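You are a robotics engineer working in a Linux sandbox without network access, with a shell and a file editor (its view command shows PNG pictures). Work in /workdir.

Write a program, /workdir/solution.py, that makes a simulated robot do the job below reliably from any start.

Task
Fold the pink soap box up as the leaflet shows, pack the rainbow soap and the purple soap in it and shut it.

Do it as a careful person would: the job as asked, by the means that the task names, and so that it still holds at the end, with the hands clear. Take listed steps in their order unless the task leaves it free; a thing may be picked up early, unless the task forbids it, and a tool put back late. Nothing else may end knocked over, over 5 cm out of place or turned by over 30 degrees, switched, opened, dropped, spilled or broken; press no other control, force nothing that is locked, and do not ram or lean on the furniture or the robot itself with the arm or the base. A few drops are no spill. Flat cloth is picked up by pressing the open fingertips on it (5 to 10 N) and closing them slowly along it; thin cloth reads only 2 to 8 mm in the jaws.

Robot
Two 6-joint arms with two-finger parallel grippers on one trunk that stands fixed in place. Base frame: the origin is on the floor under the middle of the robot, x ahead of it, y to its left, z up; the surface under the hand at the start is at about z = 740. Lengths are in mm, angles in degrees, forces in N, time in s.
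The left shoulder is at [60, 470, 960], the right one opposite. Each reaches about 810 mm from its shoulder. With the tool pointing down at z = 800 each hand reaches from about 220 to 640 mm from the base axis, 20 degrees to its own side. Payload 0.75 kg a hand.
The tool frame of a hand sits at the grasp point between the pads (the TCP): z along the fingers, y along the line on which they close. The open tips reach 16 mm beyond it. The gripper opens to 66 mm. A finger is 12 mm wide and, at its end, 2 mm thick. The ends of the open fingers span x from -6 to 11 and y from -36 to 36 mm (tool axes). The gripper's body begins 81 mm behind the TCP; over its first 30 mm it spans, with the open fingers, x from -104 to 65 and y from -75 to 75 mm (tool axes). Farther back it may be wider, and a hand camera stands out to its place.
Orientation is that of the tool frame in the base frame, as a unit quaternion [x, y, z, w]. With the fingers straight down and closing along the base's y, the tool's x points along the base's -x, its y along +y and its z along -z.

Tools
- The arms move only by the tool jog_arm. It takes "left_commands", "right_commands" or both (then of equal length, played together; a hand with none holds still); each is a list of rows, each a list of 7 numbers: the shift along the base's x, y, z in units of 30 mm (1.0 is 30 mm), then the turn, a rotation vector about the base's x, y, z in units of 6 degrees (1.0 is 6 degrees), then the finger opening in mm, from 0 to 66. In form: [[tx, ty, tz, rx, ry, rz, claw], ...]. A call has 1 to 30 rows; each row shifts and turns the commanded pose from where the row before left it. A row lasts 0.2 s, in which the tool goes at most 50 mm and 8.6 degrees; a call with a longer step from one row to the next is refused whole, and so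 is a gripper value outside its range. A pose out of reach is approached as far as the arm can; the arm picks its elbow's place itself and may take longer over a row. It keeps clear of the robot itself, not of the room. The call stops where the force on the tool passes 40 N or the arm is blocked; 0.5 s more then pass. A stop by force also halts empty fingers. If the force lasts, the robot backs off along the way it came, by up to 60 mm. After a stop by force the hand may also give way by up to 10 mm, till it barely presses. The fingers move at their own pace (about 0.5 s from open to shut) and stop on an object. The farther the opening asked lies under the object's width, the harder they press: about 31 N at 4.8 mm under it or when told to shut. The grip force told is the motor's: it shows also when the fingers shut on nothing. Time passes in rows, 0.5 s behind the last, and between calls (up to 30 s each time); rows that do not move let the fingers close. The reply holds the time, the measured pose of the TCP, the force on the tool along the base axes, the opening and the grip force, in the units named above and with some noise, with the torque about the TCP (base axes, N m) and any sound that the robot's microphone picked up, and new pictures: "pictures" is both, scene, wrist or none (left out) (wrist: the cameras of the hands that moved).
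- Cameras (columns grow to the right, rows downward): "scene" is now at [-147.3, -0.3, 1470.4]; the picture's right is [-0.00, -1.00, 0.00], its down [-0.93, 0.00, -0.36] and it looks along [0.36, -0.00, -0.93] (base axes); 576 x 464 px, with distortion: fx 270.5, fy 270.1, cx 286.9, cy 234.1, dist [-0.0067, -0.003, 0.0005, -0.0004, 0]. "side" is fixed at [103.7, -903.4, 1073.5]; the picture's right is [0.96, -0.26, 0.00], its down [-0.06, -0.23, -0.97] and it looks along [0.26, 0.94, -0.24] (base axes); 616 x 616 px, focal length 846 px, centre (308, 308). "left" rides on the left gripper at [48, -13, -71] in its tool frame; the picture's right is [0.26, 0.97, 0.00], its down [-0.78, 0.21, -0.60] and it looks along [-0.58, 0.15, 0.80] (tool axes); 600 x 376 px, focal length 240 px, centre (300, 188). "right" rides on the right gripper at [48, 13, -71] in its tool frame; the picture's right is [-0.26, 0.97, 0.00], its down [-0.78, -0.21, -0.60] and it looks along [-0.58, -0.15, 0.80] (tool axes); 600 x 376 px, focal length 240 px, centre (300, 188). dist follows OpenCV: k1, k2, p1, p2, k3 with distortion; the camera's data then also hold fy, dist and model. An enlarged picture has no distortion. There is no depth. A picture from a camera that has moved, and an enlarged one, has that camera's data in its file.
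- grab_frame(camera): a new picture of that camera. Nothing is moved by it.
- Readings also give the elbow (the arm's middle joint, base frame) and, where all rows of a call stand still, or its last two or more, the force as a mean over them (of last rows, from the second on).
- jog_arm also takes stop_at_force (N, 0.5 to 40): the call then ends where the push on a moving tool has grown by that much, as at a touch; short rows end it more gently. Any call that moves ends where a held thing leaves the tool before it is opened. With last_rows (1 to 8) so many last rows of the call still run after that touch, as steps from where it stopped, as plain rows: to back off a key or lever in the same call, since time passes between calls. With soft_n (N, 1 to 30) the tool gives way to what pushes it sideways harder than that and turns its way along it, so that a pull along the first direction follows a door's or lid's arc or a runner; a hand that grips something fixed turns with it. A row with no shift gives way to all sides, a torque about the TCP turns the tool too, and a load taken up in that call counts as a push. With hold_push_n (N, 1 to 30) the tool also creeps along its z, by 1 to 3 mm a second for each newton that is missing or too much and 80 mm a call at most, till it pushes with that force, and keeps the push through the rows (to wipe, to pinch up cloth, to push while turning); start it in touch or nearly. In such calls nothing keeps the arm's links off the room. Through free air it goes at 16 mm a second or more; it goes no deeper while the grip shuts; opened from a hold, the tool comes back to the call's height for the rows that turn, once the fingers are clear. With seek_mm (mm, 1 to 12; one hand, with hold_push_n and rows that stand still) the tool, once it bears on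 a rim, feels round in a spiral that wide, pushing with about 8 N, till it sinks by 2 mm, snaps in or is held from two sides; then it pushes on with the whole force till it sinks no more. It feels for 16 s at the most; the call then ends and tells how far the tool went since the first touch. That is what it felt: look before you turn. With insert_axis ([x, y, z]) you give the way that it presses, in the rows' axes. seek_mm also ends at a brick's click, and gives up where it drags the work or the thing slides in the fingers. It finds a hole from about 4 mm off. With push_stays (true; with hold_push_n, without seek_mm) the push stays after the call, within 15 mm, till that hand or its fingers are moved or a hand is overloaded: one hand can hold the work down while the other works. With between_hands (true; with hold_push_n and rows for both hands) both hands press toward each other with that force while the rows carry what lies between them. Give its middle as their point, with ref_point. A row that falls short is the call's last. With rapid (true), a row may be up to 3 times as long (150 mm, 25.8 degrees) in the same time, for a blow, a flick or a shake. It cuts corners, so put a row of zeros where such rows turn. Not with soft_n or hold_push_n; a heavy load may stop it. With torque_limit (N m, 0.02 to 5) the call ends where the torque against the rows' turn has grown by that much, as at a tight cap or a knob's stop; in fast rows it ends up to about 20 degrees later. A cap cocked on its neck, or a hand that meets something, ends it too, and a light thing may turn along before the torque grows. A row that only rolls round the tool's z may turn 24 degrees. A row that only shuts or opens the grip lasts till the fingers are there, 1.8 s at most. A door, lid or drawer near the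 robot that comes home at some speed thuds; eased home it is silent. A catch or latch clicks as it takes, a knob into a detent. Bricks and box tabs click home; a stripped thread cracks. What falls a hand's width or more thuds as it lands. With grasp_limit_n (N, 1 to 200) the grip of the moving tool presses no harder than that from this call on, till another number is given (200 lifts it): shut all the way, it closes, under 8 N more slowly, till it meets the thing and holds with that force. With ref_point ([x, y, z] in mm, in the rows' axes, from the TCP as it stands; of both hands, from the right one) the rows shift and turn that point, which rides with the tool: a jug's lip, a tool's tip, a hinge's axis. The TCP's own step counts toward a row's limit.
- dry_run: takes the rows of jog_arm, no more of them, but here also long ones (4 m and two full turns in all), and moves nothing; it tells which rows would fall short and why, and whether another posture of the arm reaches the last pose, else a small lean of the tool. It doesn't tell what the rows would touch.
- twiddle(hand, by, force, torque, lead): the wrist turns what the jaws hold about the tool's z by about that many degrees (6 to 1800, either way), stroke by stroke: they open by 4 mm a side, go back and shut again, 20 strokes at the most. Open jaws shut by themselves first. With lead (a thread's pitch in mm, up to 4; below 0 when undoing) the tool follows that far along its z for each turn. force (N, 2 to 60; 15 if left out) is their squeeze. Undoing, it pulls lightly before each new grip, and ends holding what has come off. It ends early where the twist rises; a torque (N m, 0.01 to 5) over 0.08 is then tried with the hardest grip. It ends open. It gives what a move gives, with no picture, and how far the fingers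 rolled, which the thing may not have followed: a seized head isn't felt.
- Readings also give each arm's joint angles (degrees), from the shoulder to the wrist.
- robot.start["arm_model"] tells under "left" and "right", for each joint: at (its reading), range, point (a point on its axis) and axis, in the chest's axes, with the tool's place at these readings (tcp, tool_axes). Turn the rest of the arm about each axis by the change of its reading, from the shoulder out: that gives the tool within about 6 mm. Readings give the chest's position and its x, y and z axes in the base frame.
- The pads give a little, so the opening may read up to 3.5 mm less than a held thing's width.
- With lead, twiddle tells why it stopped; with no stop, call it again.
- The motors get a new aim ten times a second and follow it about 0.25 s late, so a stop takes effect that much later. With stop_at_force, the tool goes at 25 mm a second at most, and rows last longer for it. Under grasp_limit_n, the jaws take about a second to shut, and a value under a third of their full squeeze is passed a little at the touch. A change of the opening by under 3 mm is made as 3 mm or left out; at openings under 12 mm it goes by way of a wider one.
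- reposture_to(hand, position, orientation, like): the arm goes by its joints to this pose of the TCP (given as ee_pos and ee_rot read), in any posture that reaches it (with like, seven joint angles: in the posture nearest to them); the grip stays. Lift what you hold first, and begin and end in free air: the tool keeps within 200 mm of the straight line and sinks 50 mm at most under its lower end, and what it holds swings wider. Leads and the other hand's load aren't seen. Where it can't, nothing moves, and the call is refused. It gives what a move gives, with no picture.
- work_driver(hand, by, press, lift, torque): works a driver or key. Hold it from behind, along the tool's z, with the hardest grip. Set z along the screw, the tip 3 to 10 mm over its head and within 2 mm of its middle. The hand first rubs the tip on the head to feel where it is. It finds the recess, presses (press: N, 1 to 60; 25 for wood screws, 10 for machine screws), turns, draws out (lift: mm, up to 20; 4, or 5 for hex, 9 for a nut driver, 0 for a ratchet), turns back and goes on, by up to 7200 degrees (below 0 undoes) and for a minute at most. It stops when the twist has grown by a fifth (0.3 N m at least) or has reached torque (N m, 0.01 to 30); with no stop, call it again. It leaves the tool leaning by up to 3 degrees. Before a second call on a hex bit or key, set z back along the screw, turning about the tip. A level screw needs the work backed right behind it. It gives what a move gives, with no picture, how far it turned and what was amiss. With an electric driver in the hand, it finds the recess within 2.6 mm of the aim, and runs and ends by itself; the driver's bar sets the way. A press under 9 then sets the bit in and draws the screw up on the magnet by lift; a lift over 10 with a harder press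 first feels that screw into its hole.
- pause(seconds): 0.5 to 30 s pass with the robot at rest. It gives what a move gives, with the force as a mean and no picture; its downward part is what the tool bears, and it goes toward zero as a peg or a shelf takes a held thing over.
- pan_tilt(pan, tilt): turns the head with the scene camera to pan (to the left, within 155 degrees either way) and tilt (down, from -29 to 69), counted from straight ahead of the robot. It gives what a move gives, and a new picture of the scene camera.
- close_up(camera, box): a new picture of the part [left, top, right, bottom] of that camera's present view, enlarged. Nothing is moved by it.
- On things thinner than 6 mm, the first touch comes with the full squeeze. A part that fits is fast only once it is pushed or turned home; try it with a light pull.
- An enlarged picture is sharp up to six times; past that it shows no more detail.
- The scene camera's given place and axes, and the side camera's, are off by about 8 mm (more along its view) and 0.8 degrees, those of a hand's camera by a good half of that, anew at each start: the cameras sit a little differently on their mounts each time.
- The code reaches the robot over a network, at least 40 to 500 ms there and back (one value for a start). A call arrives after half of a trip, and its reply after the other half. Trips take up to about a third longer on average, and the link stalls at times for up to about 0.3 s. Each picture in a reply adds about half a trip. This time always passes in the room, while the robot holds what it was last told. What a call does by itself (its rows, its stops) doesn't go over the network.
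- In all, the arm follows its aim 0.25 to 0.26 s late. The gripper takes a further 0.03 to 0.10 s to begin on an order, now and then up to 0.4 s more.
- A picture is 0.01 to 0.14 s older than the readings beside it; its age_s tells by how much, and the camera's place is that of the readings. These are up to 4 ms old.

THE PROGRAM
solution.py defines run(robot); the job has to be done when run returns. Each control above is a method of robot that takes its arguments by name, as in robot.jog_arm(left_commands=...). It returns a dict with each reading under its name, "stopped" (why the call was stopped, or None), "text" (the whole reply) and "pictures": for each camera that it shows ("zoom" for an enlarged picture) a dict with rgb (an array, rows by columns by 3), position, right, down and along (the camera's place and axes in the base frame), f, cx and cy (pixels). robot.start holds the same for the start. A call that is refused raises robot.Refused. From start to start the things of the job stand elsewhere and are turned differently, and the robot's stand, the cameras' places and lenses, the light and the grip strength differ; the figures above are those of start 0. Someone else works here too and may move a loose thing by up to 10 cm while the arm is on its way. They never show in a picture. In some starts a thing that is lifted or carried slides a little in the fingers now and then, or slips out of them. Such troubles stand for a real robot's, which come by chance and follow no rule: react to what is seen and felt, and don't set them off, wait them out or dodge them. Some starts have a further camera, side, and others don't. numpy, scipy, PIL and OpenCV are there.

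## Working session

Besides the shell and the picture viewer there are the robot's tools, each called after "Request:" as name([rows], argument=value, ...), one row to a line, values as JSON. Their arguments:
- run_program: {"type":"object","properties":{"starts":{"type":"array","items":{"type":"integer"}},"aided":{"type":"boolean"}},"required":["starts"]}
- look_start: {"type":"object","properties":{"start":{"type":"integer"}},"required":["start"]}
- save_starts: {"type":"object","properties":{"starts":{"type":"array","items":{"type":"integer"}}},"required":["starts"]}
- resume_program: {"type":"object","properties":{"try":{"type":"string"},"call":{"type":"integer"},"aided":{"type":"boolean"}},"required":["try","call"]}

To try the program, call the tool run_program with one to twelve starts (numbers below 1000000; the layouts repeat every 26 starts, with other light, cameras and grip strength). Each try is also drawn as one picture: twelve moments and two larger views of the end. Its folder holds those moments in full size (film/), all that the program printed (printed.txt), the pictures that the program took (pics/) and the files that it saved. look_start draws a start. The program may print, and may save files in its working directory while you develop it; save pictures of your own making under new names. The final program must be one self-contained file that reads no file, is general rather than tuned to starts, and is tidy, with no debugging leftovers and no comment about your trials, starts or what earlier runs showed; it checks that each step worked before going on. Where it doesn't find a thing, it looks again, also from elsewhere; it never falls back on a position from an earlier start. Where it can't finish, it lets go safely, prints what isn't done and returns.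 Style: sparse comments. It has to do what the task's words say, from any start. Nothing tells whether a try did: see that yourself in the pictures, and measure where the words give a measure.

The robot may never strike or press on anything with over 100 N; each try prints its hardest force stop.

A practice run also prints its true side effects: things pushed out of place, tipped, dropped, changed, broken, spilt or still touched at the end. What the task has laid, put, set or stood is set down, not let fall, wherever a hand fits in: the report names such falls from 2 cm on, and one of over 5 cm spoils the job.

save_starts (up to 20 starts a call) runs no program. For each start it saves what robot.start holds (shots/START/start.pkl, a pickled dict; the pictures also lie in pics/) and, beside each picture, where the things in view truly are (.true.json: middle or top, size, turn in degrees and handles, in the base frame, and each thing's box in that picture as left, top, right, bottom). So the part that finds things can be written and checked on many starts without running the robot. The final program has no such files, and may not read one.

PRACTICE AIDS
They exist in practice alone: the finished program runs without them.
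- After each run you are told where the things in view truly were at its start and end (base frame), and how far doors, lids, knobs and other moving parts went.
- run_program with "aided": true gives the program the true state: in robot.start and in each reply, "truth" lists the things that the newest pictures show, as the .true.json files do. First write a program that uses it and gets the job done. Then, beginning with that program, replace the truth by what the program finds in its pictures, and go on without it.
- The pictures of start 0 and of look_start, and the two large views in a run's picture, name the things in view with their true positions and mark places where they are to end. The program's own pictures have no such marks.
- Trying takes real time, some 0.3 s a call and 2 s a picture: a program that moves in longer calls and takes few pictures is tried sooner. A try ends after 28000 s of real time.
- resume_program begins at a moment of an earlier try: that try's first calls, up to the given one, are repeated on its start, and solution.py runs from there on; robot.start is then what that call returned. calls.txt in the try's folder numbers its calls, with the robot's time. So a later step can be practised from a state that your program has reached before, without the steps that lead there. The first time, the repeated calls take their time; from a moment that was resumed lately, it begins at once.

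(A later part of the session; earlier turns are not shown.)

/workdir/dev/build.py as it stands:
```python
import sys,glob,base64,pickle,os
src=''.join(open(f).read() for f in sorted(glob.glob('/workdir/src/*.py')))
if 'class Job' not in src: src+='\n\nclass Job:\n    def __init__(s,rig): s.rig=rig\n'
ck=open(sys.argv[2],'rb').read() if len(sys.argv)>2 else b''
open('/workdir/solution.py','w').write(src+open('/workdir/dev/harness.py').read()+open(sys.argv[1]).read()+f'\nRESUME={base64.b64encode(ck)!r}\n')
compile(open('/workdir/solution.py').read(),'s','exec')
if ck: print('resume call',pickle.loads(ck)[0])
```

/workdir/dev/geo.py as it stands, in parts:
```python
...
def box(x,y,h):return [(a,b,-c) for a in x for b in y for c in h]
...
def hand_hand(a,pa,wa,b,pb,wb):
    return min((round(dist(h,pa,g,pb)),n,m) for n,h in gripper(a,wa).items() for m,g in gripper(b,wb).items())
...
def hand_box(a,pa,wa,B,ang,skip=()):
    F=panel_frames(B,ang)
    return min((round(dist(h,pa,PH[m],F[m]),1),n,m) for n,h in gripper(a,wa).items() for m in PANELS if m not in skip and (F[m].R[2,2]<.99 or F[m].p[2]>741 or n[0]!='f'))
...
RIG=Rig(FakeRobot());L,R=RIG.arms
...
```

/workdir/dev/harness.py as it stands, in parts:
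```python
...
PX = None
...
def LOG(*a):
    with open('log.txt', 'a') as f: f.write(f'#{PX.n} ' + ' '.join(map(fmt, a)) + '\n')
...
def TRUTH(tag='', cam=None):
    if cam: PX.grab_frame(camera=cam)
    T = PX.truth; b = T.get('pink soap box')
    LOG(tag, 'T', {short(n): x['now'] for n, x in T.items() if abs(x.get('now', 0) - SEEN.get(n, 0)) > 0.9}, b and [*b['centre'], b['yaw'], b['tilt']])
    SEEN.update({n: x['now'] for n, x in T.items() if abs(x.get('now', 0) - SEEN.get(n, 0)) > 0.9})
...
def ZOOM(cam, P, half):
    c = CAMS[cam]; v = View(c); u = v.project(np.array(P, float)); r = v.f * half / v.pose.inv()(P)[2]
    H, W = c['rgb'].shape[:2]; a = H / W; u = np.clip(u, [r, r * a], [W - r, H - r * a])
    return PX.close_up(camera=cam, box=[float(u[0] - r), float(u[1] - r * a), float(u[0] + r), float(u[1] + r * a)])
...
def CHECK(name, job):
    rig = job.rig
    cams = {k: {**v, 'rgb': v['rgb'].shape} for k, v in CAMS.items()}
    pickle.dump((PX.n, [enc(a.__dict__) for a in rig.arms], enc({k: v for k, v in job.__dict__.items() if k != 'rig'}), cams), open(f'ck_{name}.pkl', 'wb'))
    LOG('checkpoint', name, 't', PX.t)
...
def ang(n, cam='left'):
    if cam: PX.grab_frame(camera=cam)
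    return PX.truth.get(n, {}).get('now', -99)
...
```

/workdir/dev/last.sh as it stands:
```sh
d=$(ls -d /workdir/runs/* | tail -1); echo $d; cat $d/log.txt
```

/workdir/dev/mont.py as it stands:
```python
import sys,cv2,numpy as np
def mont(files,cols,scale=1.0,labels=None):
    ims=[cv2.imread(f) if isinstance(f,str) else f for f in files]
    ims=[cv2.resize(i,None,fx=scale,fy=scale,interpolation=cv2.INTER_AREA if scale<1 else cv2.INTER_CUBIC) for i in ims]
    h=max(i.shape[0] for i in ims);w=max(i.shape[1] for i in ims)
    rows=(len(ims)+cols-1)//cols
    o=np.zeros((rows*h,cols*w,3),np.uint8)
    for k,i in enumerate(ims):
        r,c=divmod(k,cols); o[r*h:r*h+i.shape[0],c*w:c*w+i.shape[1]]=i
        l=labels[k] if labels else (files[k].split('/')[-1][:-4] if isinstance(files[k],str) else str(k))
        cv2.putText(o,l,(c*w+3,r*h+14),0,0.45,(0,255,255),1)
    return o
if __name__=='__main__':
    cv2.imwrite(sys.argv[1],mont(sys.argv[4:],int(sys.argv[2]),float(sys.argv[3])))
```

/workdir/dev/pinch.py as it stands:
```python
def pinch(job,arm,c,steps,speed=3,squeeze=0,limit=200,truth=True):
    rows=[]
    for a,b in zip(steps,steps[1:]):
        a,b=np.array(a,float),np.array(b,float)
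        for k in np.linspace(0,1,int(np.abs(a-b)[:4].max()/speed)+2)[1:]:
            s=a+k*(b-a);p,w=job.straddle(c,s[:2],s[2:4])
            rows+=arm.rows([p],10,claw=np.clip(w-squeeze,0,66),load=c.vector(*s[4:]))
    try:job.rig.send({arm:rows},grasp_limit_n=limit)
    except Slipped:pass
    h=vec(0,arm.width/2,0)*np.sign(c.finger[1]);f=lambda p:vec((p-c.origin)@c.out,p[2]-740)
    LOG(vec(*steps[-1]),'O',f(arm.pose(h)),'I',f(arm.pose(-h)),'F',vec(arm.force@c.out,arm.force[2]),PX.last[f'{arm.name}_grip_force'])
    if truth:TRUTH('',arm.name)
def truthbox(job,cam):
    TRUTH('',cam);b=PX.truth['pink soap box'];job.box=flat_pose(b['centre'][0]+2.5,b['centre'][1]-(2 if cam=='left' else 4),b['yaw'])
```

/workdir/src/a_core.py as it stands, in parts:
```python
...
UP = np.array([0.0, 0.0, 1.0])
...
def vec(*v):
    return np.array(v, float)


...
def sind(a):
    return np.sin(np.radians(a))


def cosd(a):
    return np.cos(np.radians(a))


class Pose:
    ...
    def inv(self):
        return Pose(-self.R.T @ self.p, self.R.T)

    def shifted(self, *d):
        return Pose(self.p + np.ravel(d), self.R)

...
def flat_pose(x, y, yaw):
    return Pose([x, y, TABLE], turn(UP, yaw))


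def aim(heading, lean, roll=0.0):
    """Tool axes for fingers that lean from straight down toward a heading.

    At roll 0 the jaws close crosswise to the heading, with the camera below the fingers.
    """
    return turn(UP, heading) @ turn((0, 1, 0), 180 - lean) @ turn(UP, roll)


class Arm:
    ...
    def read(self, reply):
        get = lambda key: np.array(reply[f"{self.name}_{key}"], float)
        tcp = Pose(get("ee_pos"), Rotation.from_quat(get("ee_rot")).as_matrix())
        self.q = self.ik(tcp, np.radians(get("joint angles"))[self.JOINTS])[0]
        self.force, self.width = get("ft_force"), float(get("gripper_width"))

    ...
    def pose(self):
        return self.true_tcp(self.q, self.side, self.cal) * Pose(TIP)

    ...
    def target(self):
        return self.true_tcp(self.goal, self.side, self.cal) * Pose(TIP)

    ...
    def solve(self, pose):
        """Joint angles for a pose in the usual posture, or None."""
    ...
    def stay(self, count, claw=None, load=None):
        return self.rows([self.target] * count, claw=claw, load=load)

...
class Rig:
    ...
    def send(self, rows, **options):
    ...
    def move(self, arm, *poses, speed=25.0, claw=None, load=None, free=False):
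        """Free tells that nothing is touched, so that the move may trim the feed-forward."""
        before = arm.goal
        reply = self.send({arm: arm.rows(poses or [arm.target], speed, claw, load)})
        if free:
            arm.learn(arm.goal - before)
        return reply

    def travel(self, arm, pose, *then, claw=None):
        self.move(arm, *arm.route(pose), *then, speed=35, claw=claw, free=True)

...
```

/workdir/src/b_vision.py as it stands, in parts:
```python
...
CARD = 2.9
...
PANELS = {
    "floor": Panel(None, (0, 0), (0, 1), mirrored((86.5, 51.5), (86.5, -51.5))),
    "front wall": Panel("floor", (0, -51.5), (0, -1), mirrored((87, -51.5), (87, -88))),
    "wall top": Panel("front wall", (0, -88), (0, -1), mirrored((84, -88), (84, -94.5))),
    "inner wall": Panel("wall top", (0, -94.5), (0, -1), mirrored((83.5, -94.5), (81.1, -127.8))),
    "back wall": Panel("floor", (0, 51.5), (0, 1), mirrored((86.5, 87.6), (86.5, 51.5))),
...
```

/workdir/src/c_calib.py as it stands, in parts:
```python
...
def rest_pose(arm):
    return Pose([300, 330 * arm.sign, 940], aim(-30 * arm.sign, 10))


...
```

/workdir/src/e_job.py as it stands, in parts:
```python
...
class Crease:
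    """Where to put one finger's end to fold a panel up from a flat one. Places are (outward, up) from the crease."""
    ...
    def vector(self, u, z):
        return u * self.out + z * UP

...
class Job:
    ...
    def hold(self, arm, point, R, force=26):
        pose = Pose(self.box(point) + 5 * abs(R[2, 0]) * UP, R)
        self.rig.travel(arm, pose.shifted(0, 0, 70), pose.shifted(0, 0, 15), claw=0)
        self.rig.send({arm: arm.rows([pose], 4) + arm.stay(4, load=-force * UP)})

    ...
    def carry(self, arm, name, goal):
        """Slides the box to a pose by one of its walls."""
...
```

Request:
resume_program(try="046_start9", call=376, aided=true)

```text
start 9: the program ran to its end; ended at 664 s after 18 calls; force stops 0; side effects: none; picture: runs/047_start9/film.png
truly, at the start (base frame, mm): pink soap box middle [322.0, 53.0, 741.0], turned -87.0 degrees; rainbow soap middle [406.0, -261.0, 758.0], turned -165.0 degrees; pink soap box inside top [323.0, 53.0, 743.0], turned -87.0 degrees; purple soap middle [424.0, -355.0, 758.0], turned -172.0 degrees; soap board middle [415.0, -308.0, 743.0], turned -169.0 degrees; pink soap box right front ear middle [256.0, -54.0, 741.0], turned to 0.0 degrees (shut 90.0, open 0.0); pink soap box front wall middle [252.0, 50.0, 741.0], turned to -0.0 degrees (shut 90.0, open 0.0); pink soap box right side middle [326.0, -52.0, 741.0], turned to 0.0 degrees (shut 90.0, open 0.0); pink soap box wall top middle [231.0, 49.0, 741.0], turned to -0.0 degrees (shut 90.0, open 0.0); pink soap box inner wall middle [210.0, 48.0, 741.0], turned to -0.0 degrees (shut 90.0, open 0.0); pink soap box right back ear middle [395.0, -48.0, 741.0], turned to 0.0 degrees (shut 90.0, open 0.0); pink soap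 box back wall middle [391.0, 56.0, 741.0], turned to -0.0 degrees (shut 90.0, open 0.0); pink soap box left front ear middle [247.0, 154.0, 741.0], turned to 0.0 degrees (shut 90.0, open 0.0); pink soap box left side middle [317.0, 158.0, 741.0], turned to 0.0 degrees (shut 90.0, open 0.0); pink soap box right lid wing middle [462.0, -36.0, 741.0], turned to 0.0 degrees (shut 90.0, open 0.0); pink soap box lid middle [456.0, 59.0, 741.0], turned to -0.0 degrees (shut 90.0, open 0.0)
truly, at the end (base frame, mm): pink soap box middle [323.0, 35.0, 741.0], turned 1.0 degrees; rainbow soap middle [283.0, 37.0, 755.0], turned -179.0 degrees; pink soap box inside top [323.0, 37.0, 743.0], turned 1.0 degrees; purple soap middle [352.0, 42.0, 755.0], turned -178.0 degrees; pink soap box wall top middle [324.0, -14.0, 778.0], turned to 79.8 degrees (shut 90.0, open 0.0); pink soap box right back ear middle [389.0, 86.0, 760.0], turned to 85.7 degrees (shut 90.0, open 0.0); pink soap box right side middle [410.0, 36.0, 760.0], turned to 87.9 degrees (shut 90.0, open 0.0); pink soap box inner wall middle [324.0, -10.0, 761.0], turned to 98.9 degrees (shut 90.0, open 0.0); pink soap box right front ear middle [389.0, -13.0, 760.0], turned to 89.4 degrees (shut 90.0, open 0.0); pink soap box front wall middle [324.0, -17.0, 760.0], turned to 89.2 degrees (shut 90.0, open 0.0); pink soap box back wall middle [322.0, 105.0, 743.0], turned to 3.9 degrees (shut 90.0, open 0.0); pink soap box left back ear middle [256.0, 84.0, 760.0], turned to 85.7 degrees (shut 90.0, open 0.0); pink soap box left front ear middle [259.0, -14.0, 760.0], turned to 89.4 degrees (shut 90.0, open 0.0); pink soap box left side middle [236.0, 34.0, 760.0], turned to 87.9 degrees (shut 90.0, open 0.0);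 pink soap box right lid wing middle [401.0, 170.0, 764.0], turned to 99.7 degrees (shut 90.0, open 0.0); pink soap box lid middle [321.0, 169.0, 751.0], turned to 5.2 degrees (shut 90.0, open 0.0)
truly, parts that move: pink soap box right front ear turns from 90 (shut) to 0 (open) degrees: 0 at the start, 0 to 89.4 on the way, 89.4 at the end; pink soap box front wall turns from 90 (shut) to 0 (open) degrees: -0 at the start, -0 to 89.2 on the way, 89.2 at the end; pink soap box right side turns from 90 (shut) to 0 (open) degrees: 0 at the start, 0 to 87.9 on the way, 87.9 at the end; pink soap box wall top turns from 90 (shut) to 0 (open) degrees: -0 at the start, -0 to 79.8 on the way, 79.8 at the end; pink soap box inner wall turns from 90 (shut) to 0 (open) degrees: -0 at the start, -0 to 98.9 on the way, 98.9 at the end; pink soap box right back ear turns from 90 (shut) to 0 (open) degrees: 0 at the start, 0 to 85.7 on the way, 85.7 at the end; pink soap box back wall turns from 90 (shut) to 0 (open) degrees: -0 at the start, -0 to 3.9 on the way, 3.9 at the end; pink soap box left front ear turns from 90 (shut) to 0 (open) degrees: 0 at the start, 0 to 89.4 on the way, 89.4 at the end
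```

```bash
cd /workdir; sh dev/last.sh
```

```text
/workdir/runs/047_start9
#378  T {LF:99.5 LLW:95.4 LID:5.2 RLW:99.7 BW:3.9 LBE:85.7 RBE:85.7 WT:79.8 LS:87.9 FW:89.2 LFE:89.4} [322.0 34.0 741.0 1.0 0]
#380 grip 49.0 [-0.1  0.8  9.2] [-0.3 -0.4 -1.4]
#381 lift 49.0 [ 0.   0.5 -5.8] [ 0.8  0.7 -0.1]
#382 over 49.0 [ 0.9 -0.1 -1.7] [ 71.8  43.7  68.  -16.   62.2  79.4]
#383  T {IW:98.9 RFE:89.4 RS:87.9} [322.0 34.0 741.0 1.0 0]
#383 {name:rainbow soap centre:[283.0 37.0 811.0] size:[64.0 50.0 24.0] yaw:-179.0 tilt:1 foot_top_z:[799.0 824.0]}
#384 down 49.0 [-2.8 -5.9 11.4] [0.5 0.9 3.4]
#386  T {} [323.0 35.0 741.0 1.0 0]
#386 {name:rainbow soap centre:[283.0 37.0 755.0] size:[64.0 50.0 24.0] yaw:-179.0 tilt:0 foot_top_z:[743.0 767.0]}
#388 grip 49.0 [-1.9 -1.5  4.6] [-0.8 -1.9 -2.2]
#389 lift 49.0 [ 0.3 -1.  -5.9] [ 2.7 -1.5  0.2]
#390 over 49.0 [ 0.8  1.  -2.5] [ 65.3  50.3  55.8 -15.5  65.9  71.6]
#391  T {} [323.0 35.0 741.0 1.0 0]
#391 {name:purple soap centre:[352.0 41.0 811.0] size:[64.0 50.0 24.0] yaw:-179.0 tilt:0 foot_top_z:[799.0 823.0]}
#392 down 49.0 [0.4 2.1 8.8] [1.1 3.2 3. ]
#394  T {} [323.0 35.0 741.0 1.0 0]
#394 {name:purple soap centre:[352.0 42.0 755.0] size:[64.0 50.0 24.0] yaw:-178.0 tilt:0 foot_top_z:[743.0 767.0]}
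#394 checkpoint packed t 664.0
```

```bash
cd /workdir; cat > dev/x18.py <<'E'
def lidpose(job,b,l,d,lean):
    c=Crease(job.box,'back wall',0,lean,0,0);a=b+l
    e,n=vec(cosd(a),sind(a)),vec(sind(a),-cosd(a))
    E=vec(0,1.45)+36.1*vec(cosd(b),sind(b))+94*e+1.45*n
    x=vec(cosd(lean),-sind(lean))
    f=vec(sind(lean-22),cosd(lean-22))
    if f@n<0: p=E-d*f+5*x
    else: p=E-d*e+(5*x*np.sign(x@n))
    return c.pose(*p),c.vector(*-n)
def experiment(job):
    rig=job.rig;L,R=rig.arms
    rig.travel(R,R.target.shifted(0,-100,30))
    job.hold(R,(30,-8,CARD+24),aim(job.box.yaw+90,35,180),20);TRUTH('','side')
    p,_=lidpose(job,4,5,10,40);c=Crease(job.box,'back wall',0,40,0,0)
    rig.travel(L,c.pose(145,60),c.pose(142,12),claw=40);rig.move(L,c.pose(140,3.5),c.pose(131,3.5),speed=4,load=c.vector(-1,-2));TRUTH('in','side');LOG(np.degrees(L.q))
    S=[(4,5,10,40),(14,10,12,40),(30,14,15,40),(50,16,22,40),(70,16,28,38),(88,18,30,34),(90,32,30,30),(90,55,28,25),(90,72,22,20),(90,84,18,15),(90,92,18,15)]
    for k,(s0,s1) in enumerate(zip(S,S[1:])):
        rows=[]
        for t in(.33,.66,1):
            p,n=lidpose(job,*(np.array(s0)+t*np.subtract(s1,s0)));rows+=L.rows([p],6,load=3*n+(c.vector(-3,0) if k<2 else 0))
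        rig.send({L:rows});LOG(s1,L.pose.p-p.p,L.force,[l for l in PX.last['text'].split('\n') if 'heard' in l]);TRUTH('','side')
        if k in(2,5,7,8,9):ZOOM('side',job.box((0,30,50)),150)
        if k==5:
            CHECK('lidup',job)
            rig.send({R:R.stay(3,load=np.zeros(3))+R.rows([R.target*Pose((0,0,-90))],12)});rig.move(R,R.target.shifted(0,-100,0));TRUTH('R off','side')
    CHECK('down',job)
    rig.move(L,p.shifted(0,0,40),load=np.zeros(3),speed=4);TRUTH('rest','side');ZOOM('side',job.box((0,30,50)),150)
E
python3 - <<'E'
exec(open('/workdir/dev/geo.py').read());exec(open('/workdir/dev/x18.py').read())
job=Job(RIG);job.box=flat_pose(324,32,1);A={n:88 for n in PANELS if 'side' in n or 'ear' in n};A.update({'front wall':89,'wall top':80,'inner wall':99,'lid flap':100,'left lid wing':96,'right lid wing':99})
h=Pose(job.box((30,-8,CARD+27)),aim(91,35,180));print(np.degrees(R.solve(h)))
for s in [(4,5,10,40),(14,10,12,40),(30,14,15,40),(50,16,22,40),(70,16,28,38),(88,18,30,34),(90,32,30,30),(90,55,28,25),(90,72,22,20),(90,84,18,15),(90,92,18,15)]:
    p,_=lidpose(job,*s);A.update({'back wall':s[0],'lid':s[1]})
    print(s,job.box.inv()(p.p),np.degrees(L.solve(p)),hand_hand('left',p,40,'right',h,0),hand_box('left',p,40,job.box,A),hand_box('right',h,0,job.box,A))
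E
python3 dev/build.py dev/x18.py runs/047_start9/ck_packed.pkl
```

```text
[ 51.2  42.3  88.6  48.1  29.6 101.5]
(4, 5, 10, 40) [  0.  181.3   4.5] [  25.    27.9  134.3   93.3   35.3 -151.7] (149, 'brk', 'cam') (np.float64(0.1), 'f-1', 'lid flap') (np.float64(4.8), 'f-1', 'inner wall')
(14, 10, 12, 40) [  0.  173.1  32.5] [  26.4   22.4  134.2   86.7   34.8 -141.9] (142, 'f-1', 'cam') (np.float64(0.5), 'f-1', 'lid') (np.float64(4.8), 'f-1', 'inner wall')
(30, 14, 15, 40) [  0.  150.6  66.3] [  30.3   16.9  131.9   78.4   34.1 -127.8] (117, 'f-1', 'cam') (np.float64(0.1), 'f-1', 'lid') (np.float64(4.8), 'f-1', 'inner wall')
(50, 16, 22, 40) [  0.  111.3  90.3] [  36.3   15.4  126.6   72.    32.5 -114.2] (86, 'f-1', 'cam') (np.float64(-0.5), 'f-1', 'lid') (np.float64(4.8), 'f-1', 'inner wall')
(70, 16, 28, 38) [ 0.  73.8 98. ] [ 41.9  17.1 119.9  62.8  30.4 -99.6] (58, 'f-1', 'cam') (np.float64(-0.0), 'f-1', 'lid') (np.float64(4.8), 'f-1', 'inner wall')
(88, 18, 30, 34) [ 0.  40.7 96.7] [ 46.9  20.6 112.   48.6  30.  -81.3] (34, 'f1', 'cam') (np.float64(-0.0), 'f-1', 'lid') (np.float64(4.8), 'f-1', 'inner wall')
(90, 32, 30, 30) [-0.  23.1 90.1] [ 49.8  23.7 106.2  37.2  31.5 -68.2] (21, 'f1', 'cam') (np.float64(-0.0), 'f-1', 'lid') (np.float64(3.1), 'f-1', 'lid flap')
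(90, 55, 28, 25) [-0.   2.8 74.5] [ 52.9  28.8  98.8  26.   34.6 -55.4] (5, 'f1', 'cam') (np.float64(-0.0), 'f-1', 'lid') (np.float64(-10.5), 'f-1', 'lid flap')
(90, 72, 22, 20) [ -0.  -21.2  62.9] [ 55.9  34.6  89.2  16.7  40.5 -44.4] (-10, 'f1', 'cam') (np.float64(-0.0), 'f-1', 'lid') (np.float64(-9.6), 'f-1', 'lid flap')
(90, 84, 18, 15) [  0.  -28.8  48.2] [ 57.5  39.1  82.7  10.8  45.9 -38.2] (-23, 'brk', 'wrist') (np.float64(-0.0), 'f-1', 'lid') (np.float64(-3.6), 'f-1', 'lid')
(90, 92, 18, 15) [ -0.  -29.3  37.6] [ 57.5  40.3  82.8  11.   44.6 -38.5] (-23, 'brk', 'wrist') (np.float64(-0.0), 'f-1', 'lid') (np.float64(-1.4), 'f-1', 'lid')
resume call 394
```

Request:
resume_program(try="047_start9", call=394, aided=true)

```text
start 9: the program ran to its end; ended at 679 s after 6 calls; force stops 1, the hardest at 40 N; side effects: gb purple is still touched; picture: runs/048_start9/film.png
truly, at the start (base frame, mm): pink soap box middle [322.0, 53.0, 741.0], turned -87.0 degrees; rainbow soap middle [406.0, -261.0, 758.0], turned -165.0 degrees; pink soap box inside top [323.0, 53.0, 743.0], turned -87.0 degrees; purple soap middle [424.0, -355.0, 758.0], turned -172.0 degrees; soap board middle [415.0, -308.0, 743.0], turned -169.0 degrees; pink soap box right front ear middle [256.0, -54.0, 741.0], turned to 0.0 degrees (shut 90.0, open 0.0); pink soap box front wall middle [252.0, 50.0, 741.0], turned to -0.0 degrees (shut 90.0, open 0.0); pink soap box right side middle [326.0, -52.0, 741.0], turned to 0.0 degrees (shut 90.0, open 0.0); pink soap box wall top middle [231.0, 49.0, 741.0], turned to -0.0 degrees (shut 90.0, open 0.0); pink soap box inner wall middle [210.0, 48.0, 741.0], turned to -0.0 degrees (shut 90.0, open 0.0); pink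 soap box right back ear middle [395.0, -48.0, 741.0], turned to 0.0 degrees (shut 90.0, open 0.0); pink soap box back wall middle [391.0, 56.0, 741.0], turned to -0.0 degrees (shut 90.0, open 0.0); pink soap box left front ear middle [247.0, 154.0, 741.0], turned to 0.0 degrees (shut 90.0, open 0.0); pink soap box left side middle [317.0, 158.0, 741.0], turned to 0.0 degrees (shut 90.0, open 0.0); pink soap box right lid wing middle [462.0, -36.0, 741.0], turned to 0.0 degrees (shut 90.0, open 0.0); pink soap box lid middle [456.0, 59.0, 741.0], turned to -0.0 degrees (shut 90.0, open 0.0)
truly, at the end (base frame, mm): pink soap box middle [323.0, 35.0, 741.0], turned 1.0 degrees; rainbow soap middle [283.0, 37.0, 755.0], turned -179.0 degrees; pink soap box inside top [323.0, 37.0, 743.0], turned 1.0 degrees; purple soap middle [352.0, 42.0, 755.0], turned -178.0 degrees; pink soap box lid flap middle [321.0, 210.0, 772.0], turned to 99.4 degrees (shut 90.0, open 0.0); pink soap box wall top middle [324.0, -13.0, 778.0], turned to 79.8 degrees (shut 90.0, open 0.0); pink soap box inner wall middle [324.0, -10.0, 761.0], turned to 98.9 degrees (shut 90.0, open 0.0); pink soap box front wall middle [324.0, -17.0, 760.0], turned to 89.2 degrees (shut 90.0, open 0.0); pink soap box right front ear middle [389.0, -12.0, 760.0], turned to 89.4 degrees (shut 90.0, open 0.0); pink soap box lid middle [321.0, 169.0, 751.0], turned to 5.2 degrees (shut 90.0, open 0.0); pink soap box right side middle [410.0, 36.0, 760.0], turned to 87.9 degrees (shut 90.0, open 0.0); pink soap box right back ear middle [389.0, 86.0, 760.0], turned to 85.7 degrees (shut 90.0, open 0.0); pink soap box back wall middle [322.0, 105.0, 743.0], turned to 3.9 degrees (shut 90.0, open 0.0); pink soap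 box right lid wing middle [401.0, 170.0, 764.0], turned to 99.7 degrees (shut 90.0, open 0.0); pink soap box left lid wing middle [241.0, 168.0, 764.0], turned to 95.4 degrees (shut 90.0, open 0.0); pink soap box left front ear middle [259.0, -14.0, 760.0], turned to 89.4 degrees (shut 90.0, open 0.0)
truly, parts that move: pink soap box right front ear turns from 90 (shut) to 0 (open) degrees: 0 at the start, 0 to 89.4 on the way, 89.4 at the end; pink soap box front wall turns from 90 (shut) to 0 (open) degrees: -0 at the start, -0 to 89.2 on the way, 89.2 at the end; pink soap box right side turns from 90 (shut) to 0 (open) degrees: 0 at the start, 0 to 87.9 on the way, 87.9 at the end; pink soap box wall top turns from 90 (shut) to 0 (open) degrees: -0 at the start, -0 to 79.8 on the way, 79.8 at the end; pink soap box inner wall turns from 90 (shut) to 0 (open) degrees: -0 at the start, -0 to 98.9 on the way, 98.9 at the end; pink soap box right back ear turns from 90 (shut) to 0 (open) degrees: 0 at the start, 0 to 85.7 on the way, 85.7 at the end; pink soap box back wall turns from 90 (shut) to 0 (open) degrees: -0 at the start, -0 to 3.9 on the way, 3.9 at the end; pink soap box left front ear turns from 90 (shut) to 0 (open) degrees: 0 at the start, 0 to 89.4 on the way, 89.4 at the end
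EXC
```

```bash
cd /workdir; sh dev/last.sh; d=$(ls -d runs/* | tail -1); python3 dev/mont.py dev/m.png 3 0.7 $d/pics/*zoom*.png
```

```text
/workdir/runs/048_start9
#398  T {WT:79.8 IW:98.9 FW:89.2 RFE:89.4 RS:87.9 RBE:85.7 BW:3.9 LFE:89.4 LBE:85.7 LS:87.9 LID:5.2 RLW:99.7} [323.0 35.0 741.0 1.0 0]
#400 STOP stopped in row 6 (left hand): the force on the tool passed its limit at 40 N (the readings are from after the 
#400 Traceback (most recent call last):
  File "solution.py", line 841, in run
    experiment(job)
    ~~~~~~~~~~^^^^^
  File "solution.py", line 865, in experiment
    rig.travel(L,c.pose(145,60),c.pose(142,12),claw=40);rig.move(L,c.pose(140,3.5),c.pose(131,3.5),speed=4,load=c.vector(-1,-2));TRUTH('in','side');LOG(np.degrees(L.q))
                                                        ~~~~~~~~^^^^^^^^^^^^^^^^^^^^^^^^^^^^^^^^^^^^^^^^^^^^^^^^^^^^^^^^^^^^^^^^
  File "solution.py", line 317, in move
    reply = self.send({arm: arm.rows(poses or [arm.target], speed, claw, load)})
  File "solution.py", line 311, in send
    raise (Slipped if "left the tool" in reply["stopped"] else Failed)(reply["stopped"])
<run_path>.Failed: stopped in row 6 (left hand): the force on the tool passed its limit at 40 N (the readings are from after the stop); the commanded pose is now the measured one

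[ WARN:0@0.015] global loadsave.cpp:275 findDecoder imread_('runs/048_start9/pics/*zoom*.png'): can't open/read file: check file path/integrity
Traceback (most recent call last):
  File "/workdir/dev/mont.py", line 14, in <module>
    cv2.imwrite(sys.argv[1],mont(sys.argv[4:],int(sys.argv[2]),float(sys.argv[3])))
                            ~~~~^^^^^^^^^^^^^^^^^^^^^^^^^^^^^^^^^^^^^^^^^^^^^^^^^^
  File "/workdir/dev/mont.py", line 4, in mont
    ims=[cv2.resize(i,None,fx=scale,fy=scale,interpolation=cv2.INTER_AREA if scale<1 else cv2.INTER_CUBIC) for i in ims]
         ~~~~~~~~~~^^^^^^^^^^^^^^^^^^^^^^^^^^^^^^^^^^^^^^^^^^^^^^^^^^^^^^^^^^^^^^^^^^^^^^^^^^^^^^^^^^^^^^^
cv2.error: OpenCV(4.12.0) /io/opencv/modules/imgproc/src/resize.cpp:4208: error: (-215:Assertion failed) !ssize.empty() in function 'resize'
```

View /workdir/dev/m.png

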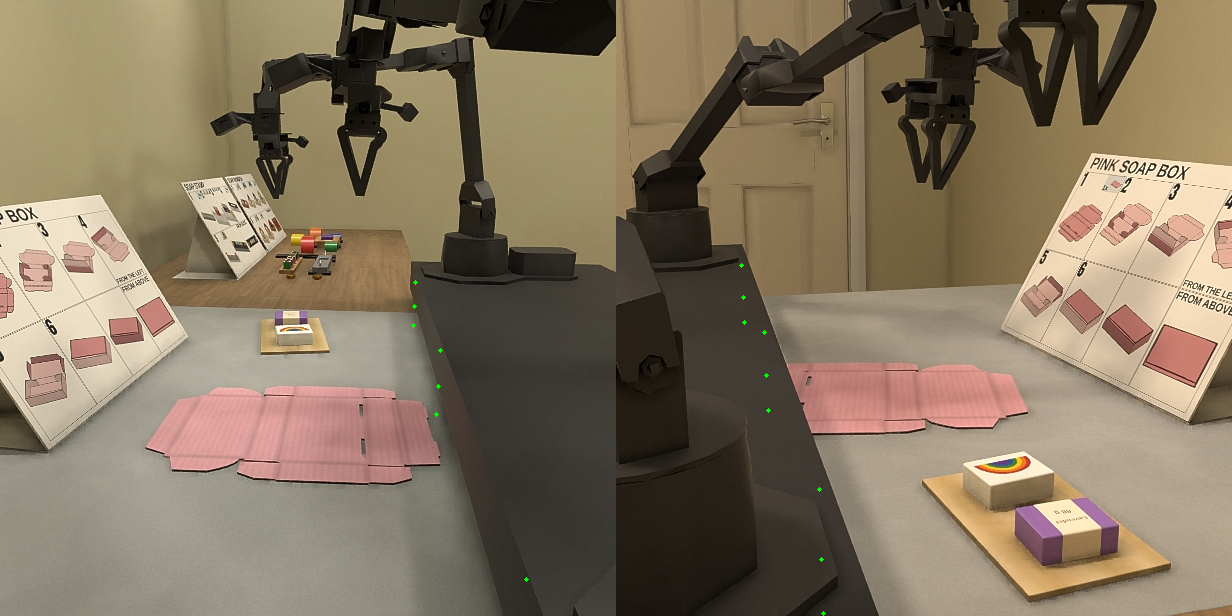

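View /workdir/runs/048_start9/film.png

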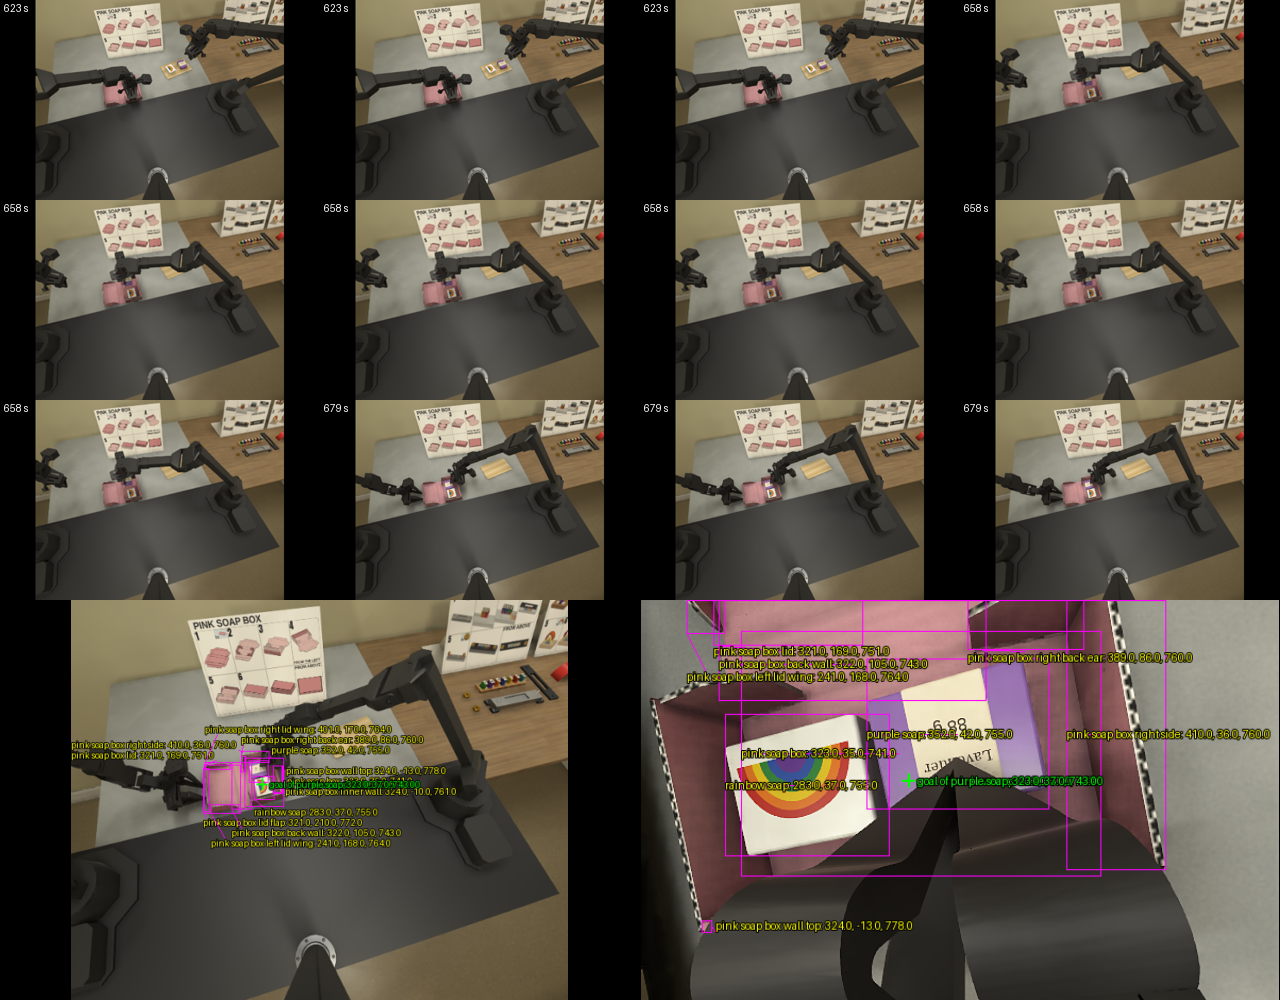

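```bash
cd /workdir; python3 - <<'E'
s=open('dev/x18.py').read()
s=s.replace("    rig.travel(R,R.target.shifted(0,-100,30))\n","    rig.travel(R,rest_pose(R));job.carry(L,'left side',flat_pose(345,55,-25));truthbox(job,'left');rig.move(L,L.target.shifted(60,130,20))\n")
s=s.replace("rig.move(L,c.pose(140,3.5),c.pose(131,3.5),speed=4,load=c.vector(-1,-2));","LOG(L.force,L.pose.p-L.target.p);CHECK('ready',job);rig.move(L,c.pose(140,5),c.pose(131,5),speed=3,load=c.vector(-1,0));LOG(L.force,L.pose.p-L.target.p);")
s=open('dev/pinch.py').read()+s
open('dev/x18.py','w').write(s)
E
python3 dev/build.py dev/x18.py runs/047_start9/ck_packed.pkl
```

```text
resume call 394
```

Request:
resume_program(try="047_start9", call=394, aided=true)

```text
start 9: the program ran to its end; ended at 723 s after 44 calls; force stops 0; side effects: soap box lid is still touched; picture: runs/049_start9/film.png
truly, at the start (base frame, mm): pink soap box middle [322.0, 53.0, 741.0], turned -87.0 degrees; rainbow soap middle [406.0, -261.0, 758.0], turned -165.0 degrees; pink soap box inside top [323.0, 53.0, 743.0], turned -87.0 degrees; purple soap middle [424.0, -355.0, 758.0], turned -172.0 degrees; soap board middle [415.0, -308.0, 743.0], turned -169.0 degrees; pink soap box right front ear middle [256.0, -54.0, 741.0], turned to 0.0 degrees (shut 90.0, open 0.0); pink soap box front wall middle [252.0, 50.0, 741.0], turned to -0.0 degrees (shut 90.0, open 0.0); pink soap box right side middle [326.0, -52.0, 741.0], turned to 0.0 degrees (shut 90.0, open 0.0); pink soap box wall top middle [231.0, 49.0, 741.0], turned to -0.0 degrees (shut 90.0, open 0.0); pink soap box inner wall middle [210.0, 48.0, 741.0], turned to -0.0 degrees (shut 90.0, open 0.0); pink soap box right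 back ear middle [395.0, -48.0, 741.0], turned to 0.0 degrees (shut 90.0, open 0.0); pink soap box back wall middle [391.0, 56.0, 741.0], turned to -0.0 degrees (shut 90.0, open 0.0); pink soap box left front ear middle [247.0, 154.0, 741.0], turned to 0.0 degrees (shut 90.0, open 0.0); pink soap box left side middle [317.0, 158.0, 741.0], turned to 0.0 degrees (shut 90.0, open 0.0); pink soap box right lid wing middle [462.0, -36.0, 741.0], turned to 0.0 degrees (shut 90.0, open 0.0); pink soap box lid middle [456.0, 59.0, 741.0], turned to -0.0 degrees (shut 90.0, open 0.0)
truly, at the end (base frame, mm): pink soap box middle [338.0, 39.0, 741.0], turned -24.0 degrees; rainbow soap middle [304.0, 60.0, 755.0], turned 157.0 degrees; pink soap box inside top [339.0, 41.0, 743.0], turned -24.0 degrees; purple soap middle [368.0, 35.0, 755.0], turned 157.0 degrees; pink soap box lid flap middle [327.0, 13.0, 810.0], turned to 99.4 degrees (shut 90.0, open 0.0); pink soap box lid middle [345.0, 54.0, 800.0], turned to 69.3 degrees (shut 90.0, open 0.0); pink soap box wall top middle [318.0, -6.0, 778.0], turned to 79.8 degrees (shut 90.0, open 0.0); pink soap box inner wall middle [320.0, -2.0, 761.0], turned to 98.9 degrees (shut 90.0, open 0.0); pink soap box front wall middle [317.0, -8.0, 760.0], turned to 89.2 degrees (shut 90.0, open 0.0); pink soap box right lid wing middle [415.0, 15.0, 791.0], turned to 99.6 degrees (shut 90.0, open 0.0); pink soap box left lid wing middle [267.0, 79.0, 790.0], turned to 95.4 degrees (shut 90.0, open 0.0); pink soap box back wall middle [360.0, 89.0, 759.0], turned to 80.9 degrees (shut 90.0, open 0.0); pink soap box left front ear middle [259.0, 21.0, 760.0], turned to 89.4 degrees (shut 90.0, open 0.0); pink soap box right side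 middle [417.0, 4.0, 760.0], turned to 89.1 degrees (shut 90.0, open 0.0); pink soap box right back ear middle [418.0, 57.0, 760.0], turned to 88.6 degrees (shut 90.0, open 0.0); pink soap box left side middle [258.0, 74.0, 760.0], turned to 89.1 degrees (shut 90.0, open 0.0)
truly, parts that move: pink soap box right front ear turns from 90 (shut) to 0 (open) degrees: 0 at the start, 0 to 89.4 on the way, 89.4 at the end; pink soap box front wall turns from 90 (shut) to 0 (open) degrees: -0 at the start, -0 to 89.2 on the way, 89.2 at the end; pink soap box right side turns from 90 (shut) to 0 (open) degrees: 0 at the start, 0 to 89.1 on the way, 89.1 at the end; pink soap box wall top turns from 90 (shut) to 0 (open) degrees: -0 at the start, -0 to 79.8 on the way, 79.8 at the end; pink soap box inner wall turns from 90 (shut) to 0 (open) degrees: -0 at the start, -0 to 98.9 on the way, 98.9 at the end; pink soap box right back ear turns from 90 (shut) to 0 (open) degrees: 0 at the start, 0 to 90.1 on the way, 88.6 at the end; pink soap box back wall turns from 90 (shut) to 0 (open) degrees: -0 at the start, -0 to 90.8 on the way, 80.9 at the end; pink soap box left front ear turns from 90 (shut) to 0 (open) degrees: 0 at the start, 0 to 89.4 on the way, 89.4 at the end
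```

```bash
cd /workdir; sh dev/last.sh; d=$(ls -d runs/* | tail -1); python3 dev/mont.py dev/m.png 3 0.7 $d/pics/*zoom*.png 2>&1 | tail -1
```

```text
/workdir/runs/049_start9
#400  T {LS:87.9 LFE:89.4 LBE:85.7 WT:79.8 IW:98.9 FW:89.2 BW:3.8 LLW:95.4 RFE:89.4 RBE:85.7 LID:5.3 RS:87.9} [345.0 57.0 741.0 -24.0 0]
#404  T {LF:99.4} [345.0 57.0 741.0 -24.0 0]
#405 [-4.5  2.2  2.8] [ 2.9 -0.5  0.5]
#405 checkpoint ready t 692.4
#406 [ 6.8  0.3 -3.2] [ 0.7 -0.9 -0.1]
#407 in T {RLW:99.6} [345.0 57.0 741.0 -24.0 0]
#407 [  15.2   41.2   99.1   52.5   58.7 -132.5]
#408 [14 10 12 40] [ 1.9 -1.2  4.4] [ 8.5  3.4 -2.2] []
#409  T {LID:18.2 BW:9.1} [345.0 57.0 741.0 -24.0 0]
#410 [30 14 15 40] [-1.1 -4.   3.9] [ 7.4  1.9 -2. ] []
#411  T {LID:34.7 BW:16.8} [345.0 57.0 741.0 -24.0 0]
#412 [50 16 22 40] [-0.9 -2.6  0.5] [-0.7  3.1 -3.5] []
#413  T {LID:45.5 BW:30.5} [345.0 57.0 741.0 -24.0 0]
#415 [70 16 28 38] [-1.7 -2.4  0.7] [ 0.4  2.6 -3.3] []
#416  T {BW:51.8} [345.0 57.0 741.0 -24.0 0]
#417 [88 18 30 34] [-1.8 -2.6 -0.7] [-3.8  5.1  3.6] []
#418  T {RBE:87.3 BW:71.2 LBE:87.3} [345.0 57.0 741.0 -24.0 0]
#419 [90 32 30 30] [-2.3 -2.4 -0.4] [-4.8  5.3  3.2] []
#420  T {RBE:88.6 BW:82.3 LBE:88.6} [345.0 57.0 741.0 -24.0 0]
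#421 checkpoint lidup t 708.1
#424 R off T {LID:43.4 BW:84.0} [345.0 57.0 741.0 -24.0 0]
#425 [90 55 28 25] [-1.6 -0.6 -2.3] [-4.9  7.3  2.7] []
#426  T {LID:55.8 BW:90.7 LBE:90.1 RBE:90.1} [345.0 57.0 741.0 -24.0 0]
#427 [90 72 22 20] [-0.3  0.8 -2.9] [-4.1  7.6  1.4] []
#428  T {LID:68.4} [339.0 43.0 741.0 -23.0 0]
#430 [90 84 18 15] [ 0.8  1.8 -1.7] [-4.7  7.8  3.3] []
#431  T {LID:82.3} [339.0 41.0 741.0 -24.0 0]
#433 [90 92 18 15] [0.7 0.5 1.1] [1.5 1.  8.6] []
#434  T {LID:90.9} [339.0 40.0 741.0 -24.0 0]
#435 checkpoint down t 719.6
#437 rest T {LID:69.3 BW:80.9 RS:89.1 RBE:88.6 LS:89.1} [338.0 39.0 741.0 -24.0 0]
```

View /workdir/dev/m.png

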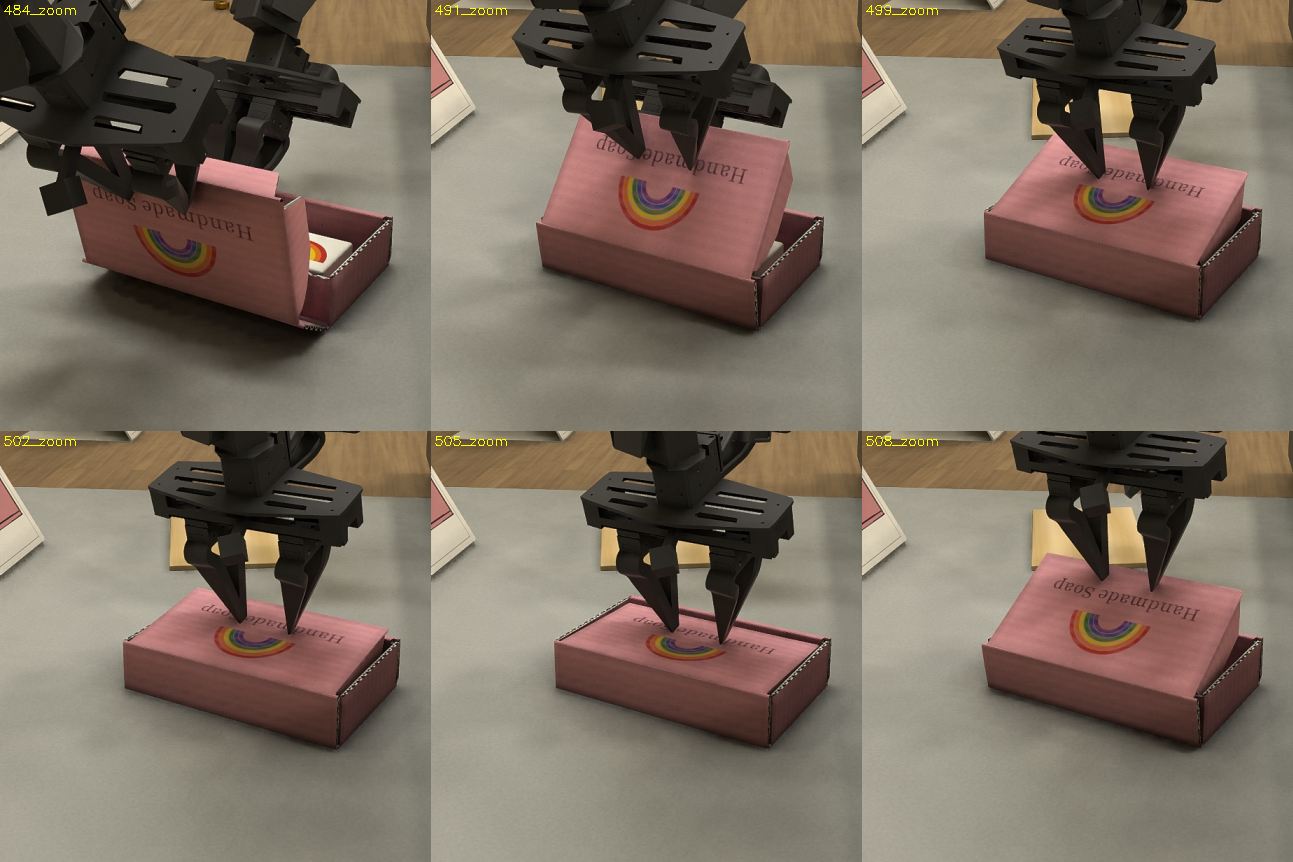

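```bash
cd /workdir; cat dev/pinch.py > dev/x19.py; cat >> dev/x19.py <<'E'
def heard():return [l for l in PX.last['text'].split('\n') if 'heard' in l]
def experiment(job):
    rig=job.rig;L,R=rig.arms;p=L.target
    truthbox(job,'side');LOG(job.box.inv()(L.pose.p))
    for F in(6,10,15,22):
        rig.move(L,p,p,p,load=-F*UP);LOG(F,L.pose.p-p.p,L.force,heard());TRUTH('','side');LOG(ang('lid',None),ang('back wall',None))
    ZOOM('side',job.box((0,0,30)),110)
    PX.pause(seconds=15);LOG(heard());TRUTH('held','side')
    for z in(0,8,20,40,70):
        rig.move(L,p.shifted(0,0,z),load=np.zeros(3),speed=4);LOG(z,L.force,heard());TRUTH('rest','side')
    PX.pause(seconds=5);TRUTH('rest','side')
    ZOOM('side',job.box((0,30,50)),150)
E
python3 dev/build.py dev/x19.py runs/049_start9/ck_down.pkl
```

```text
resume call 435
```

Request:
resume_program(try="049_start9", call=435, aided=true)

```text
start 9: the program ran to its end; ended at 755 s after 25 calls; force stops 0; side effects: none; picture: runs/050_start9/film.png
truly, at the start (base frame, mm): pink soap box middle [322.0, 53.0, 741.0], turned -87.0 degrees; rainbow soap middle [406.0, -261.0, 758.0], turned -165.0 degrees; pink soap box inside top [323.0, 53.0, 743.0], turned -87.0 degrees; purple soap middle [424.0, -355.0, 758.0], turned -172.0 degrees; soap board middle [415.0, -308.0, 743.0], turned -169.0 degrees; pink soap box right front ear middle [256.0, -54.0, 741.0], turned to 0.0 degrees (shut 90.0, open 0.0); pink soap box front wall middle [252.0, 50.0, 741.0], turned to -0.0 degrees (shut 90.0, open 0.0); pink soap box right side middle [326.0, -52.0, 741.0], turned to 0.0 degrees (shut 90.0, open 0.0); pink soap box wall top middle [231.0, 49.0, 741.0], turned to -0.0 degrees (shut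 90.0, open 0.0); pink soap box inner wall middle [210.0, 48.0, 741.0], turned to -0.0 degrees (shut 90.0, open 0.0); pink soap box right back ear middle [395.0, -48.0, 741.0], turned to 0.0 degrees (shut 90.0, open 0.0); pink soap box back wall middle [391.0, 56.0, 741.0], turned to -0.0 degrees (shut 90.0, open 0.0); pink soap box left front ear middle [247.0, 154.0, 741.0], turned to 0.0 degrees (shut 90.0, open 0.0); pink soap box left side middle [317.0, 158.0, 741.0], turned to 0.0 degrees (shut 90.0, open 0.0); pink soap box right lid wing middle [462.0, -36.0, 741.0], turned to 0.0 degrees (shut 90.0, open 0.0); pink soap box lid middle [456.0, 59.0, 741.0], turned to -0.0 degrees (shut 90.0, open 0.0)
truly, at the end (base frame, mm): pink soap box middle [338.0, 41.0, 741.0], turned -23.0 degrees; rainbow soap middle [303.0, 61.0, 755.0], turned 157.0 degrees; pink soap box inside top [338.0, 42.0, 743.0], turned -23.0 degrees; purple soap middle [368.0, 37.0, 755.0], turned 158.0 degrees; pink soap box lid flap middle [350.0, 70.0, 852.0], turned to 99.5 degrees (shut 90.0, open 0.0); pink soap box lid middle [361.0, 94.0, 814.0], turned to 56.4 degrees (shut 90.0, open 0.0); pink soap box wall top middle [319.0, -4.0, 778.0], turned to 79.8 degrees (shut 90.0, open 0.0); pink soap box inner wall middle [320.0, 0.0, 761.0], turned to 98.8 degrees (shut 90.0, open 0.0); pink soap box right lid wing middle [429.0, 51.0, 812.0], turned to 99.6 degrees (shut 90.0, open 0.0); pink soap box left lid wing middle [282.0, 115.0, 812.0], turned to 95.4 degrees (shut 90.0, open 0.0); pink soap box front wall middle [317.0, -7.0, 760.0], turned to 89.2 degrees (shut 90.0, open 0.0); pink soap box back wall middle [363.0, 98.0, 756.0], turned to 52.4 degrees (shut 90.0,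 open 0.0); pink soap box right side middle [417.0, 6.0, 760.0], turned to 89.7 degrees (shut 90.0, open 0.0); pink soap box left side middle [258.0, 75.0, 760.0], turned to 89.7 degrees (shut 90.0, open 0.0); pink soap box right back ear middle [418.0, 60.0, 759.0], turned to 86.1 degrees (shut 90.0, open 0.0); pink soap box left back ear middle [297.0, 112.0, 759.0], turned to 86.2 degrees (shut 90.0, open 0.0)
truly, parts that move: pink soap box right front ear turns from 90 (shut) to 0 (open) degrees: 0 at the start, 0 to 89.4 on the way, 89.4 at the end; pink soap box front wall turns from 90 (shut) to 0 (open) degrees: -0 at the start, -0 to 89.2 on the way, 89.2 at the end; pink soap box right side turns from 90 (shut) to 0 (open) degrees: 0 at the start, 0 to 89.7 on the way, 89.7 at the end; pink soap box wall top turns from 90 (shut) to 0 (open) degrees: -0 at the start, -0 to 79.8 on the way, 79.8 at the end; pink soap box inner wall turns from 90 (shut) to 0 (open) degrees: -0 at the start, -0 to 98.9 on the way, 98.8 at the end; pink soap box right back ear turns from 90 (shut) to 0 (open) degrees: 0 at the start, 0 to 90.1 on the way, 86.1 at the end; pink soap box back wall turns from 90 (shut) to 0 (open) degrees: -0 at the start, -0 to 90.8 on the way, 52.4 at the end; pink soap box left front ear turns from 90 (shut) to 0 (open) degrees: 0 at the start, 0 to 89.4 on the way, 89.4 at the end
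```

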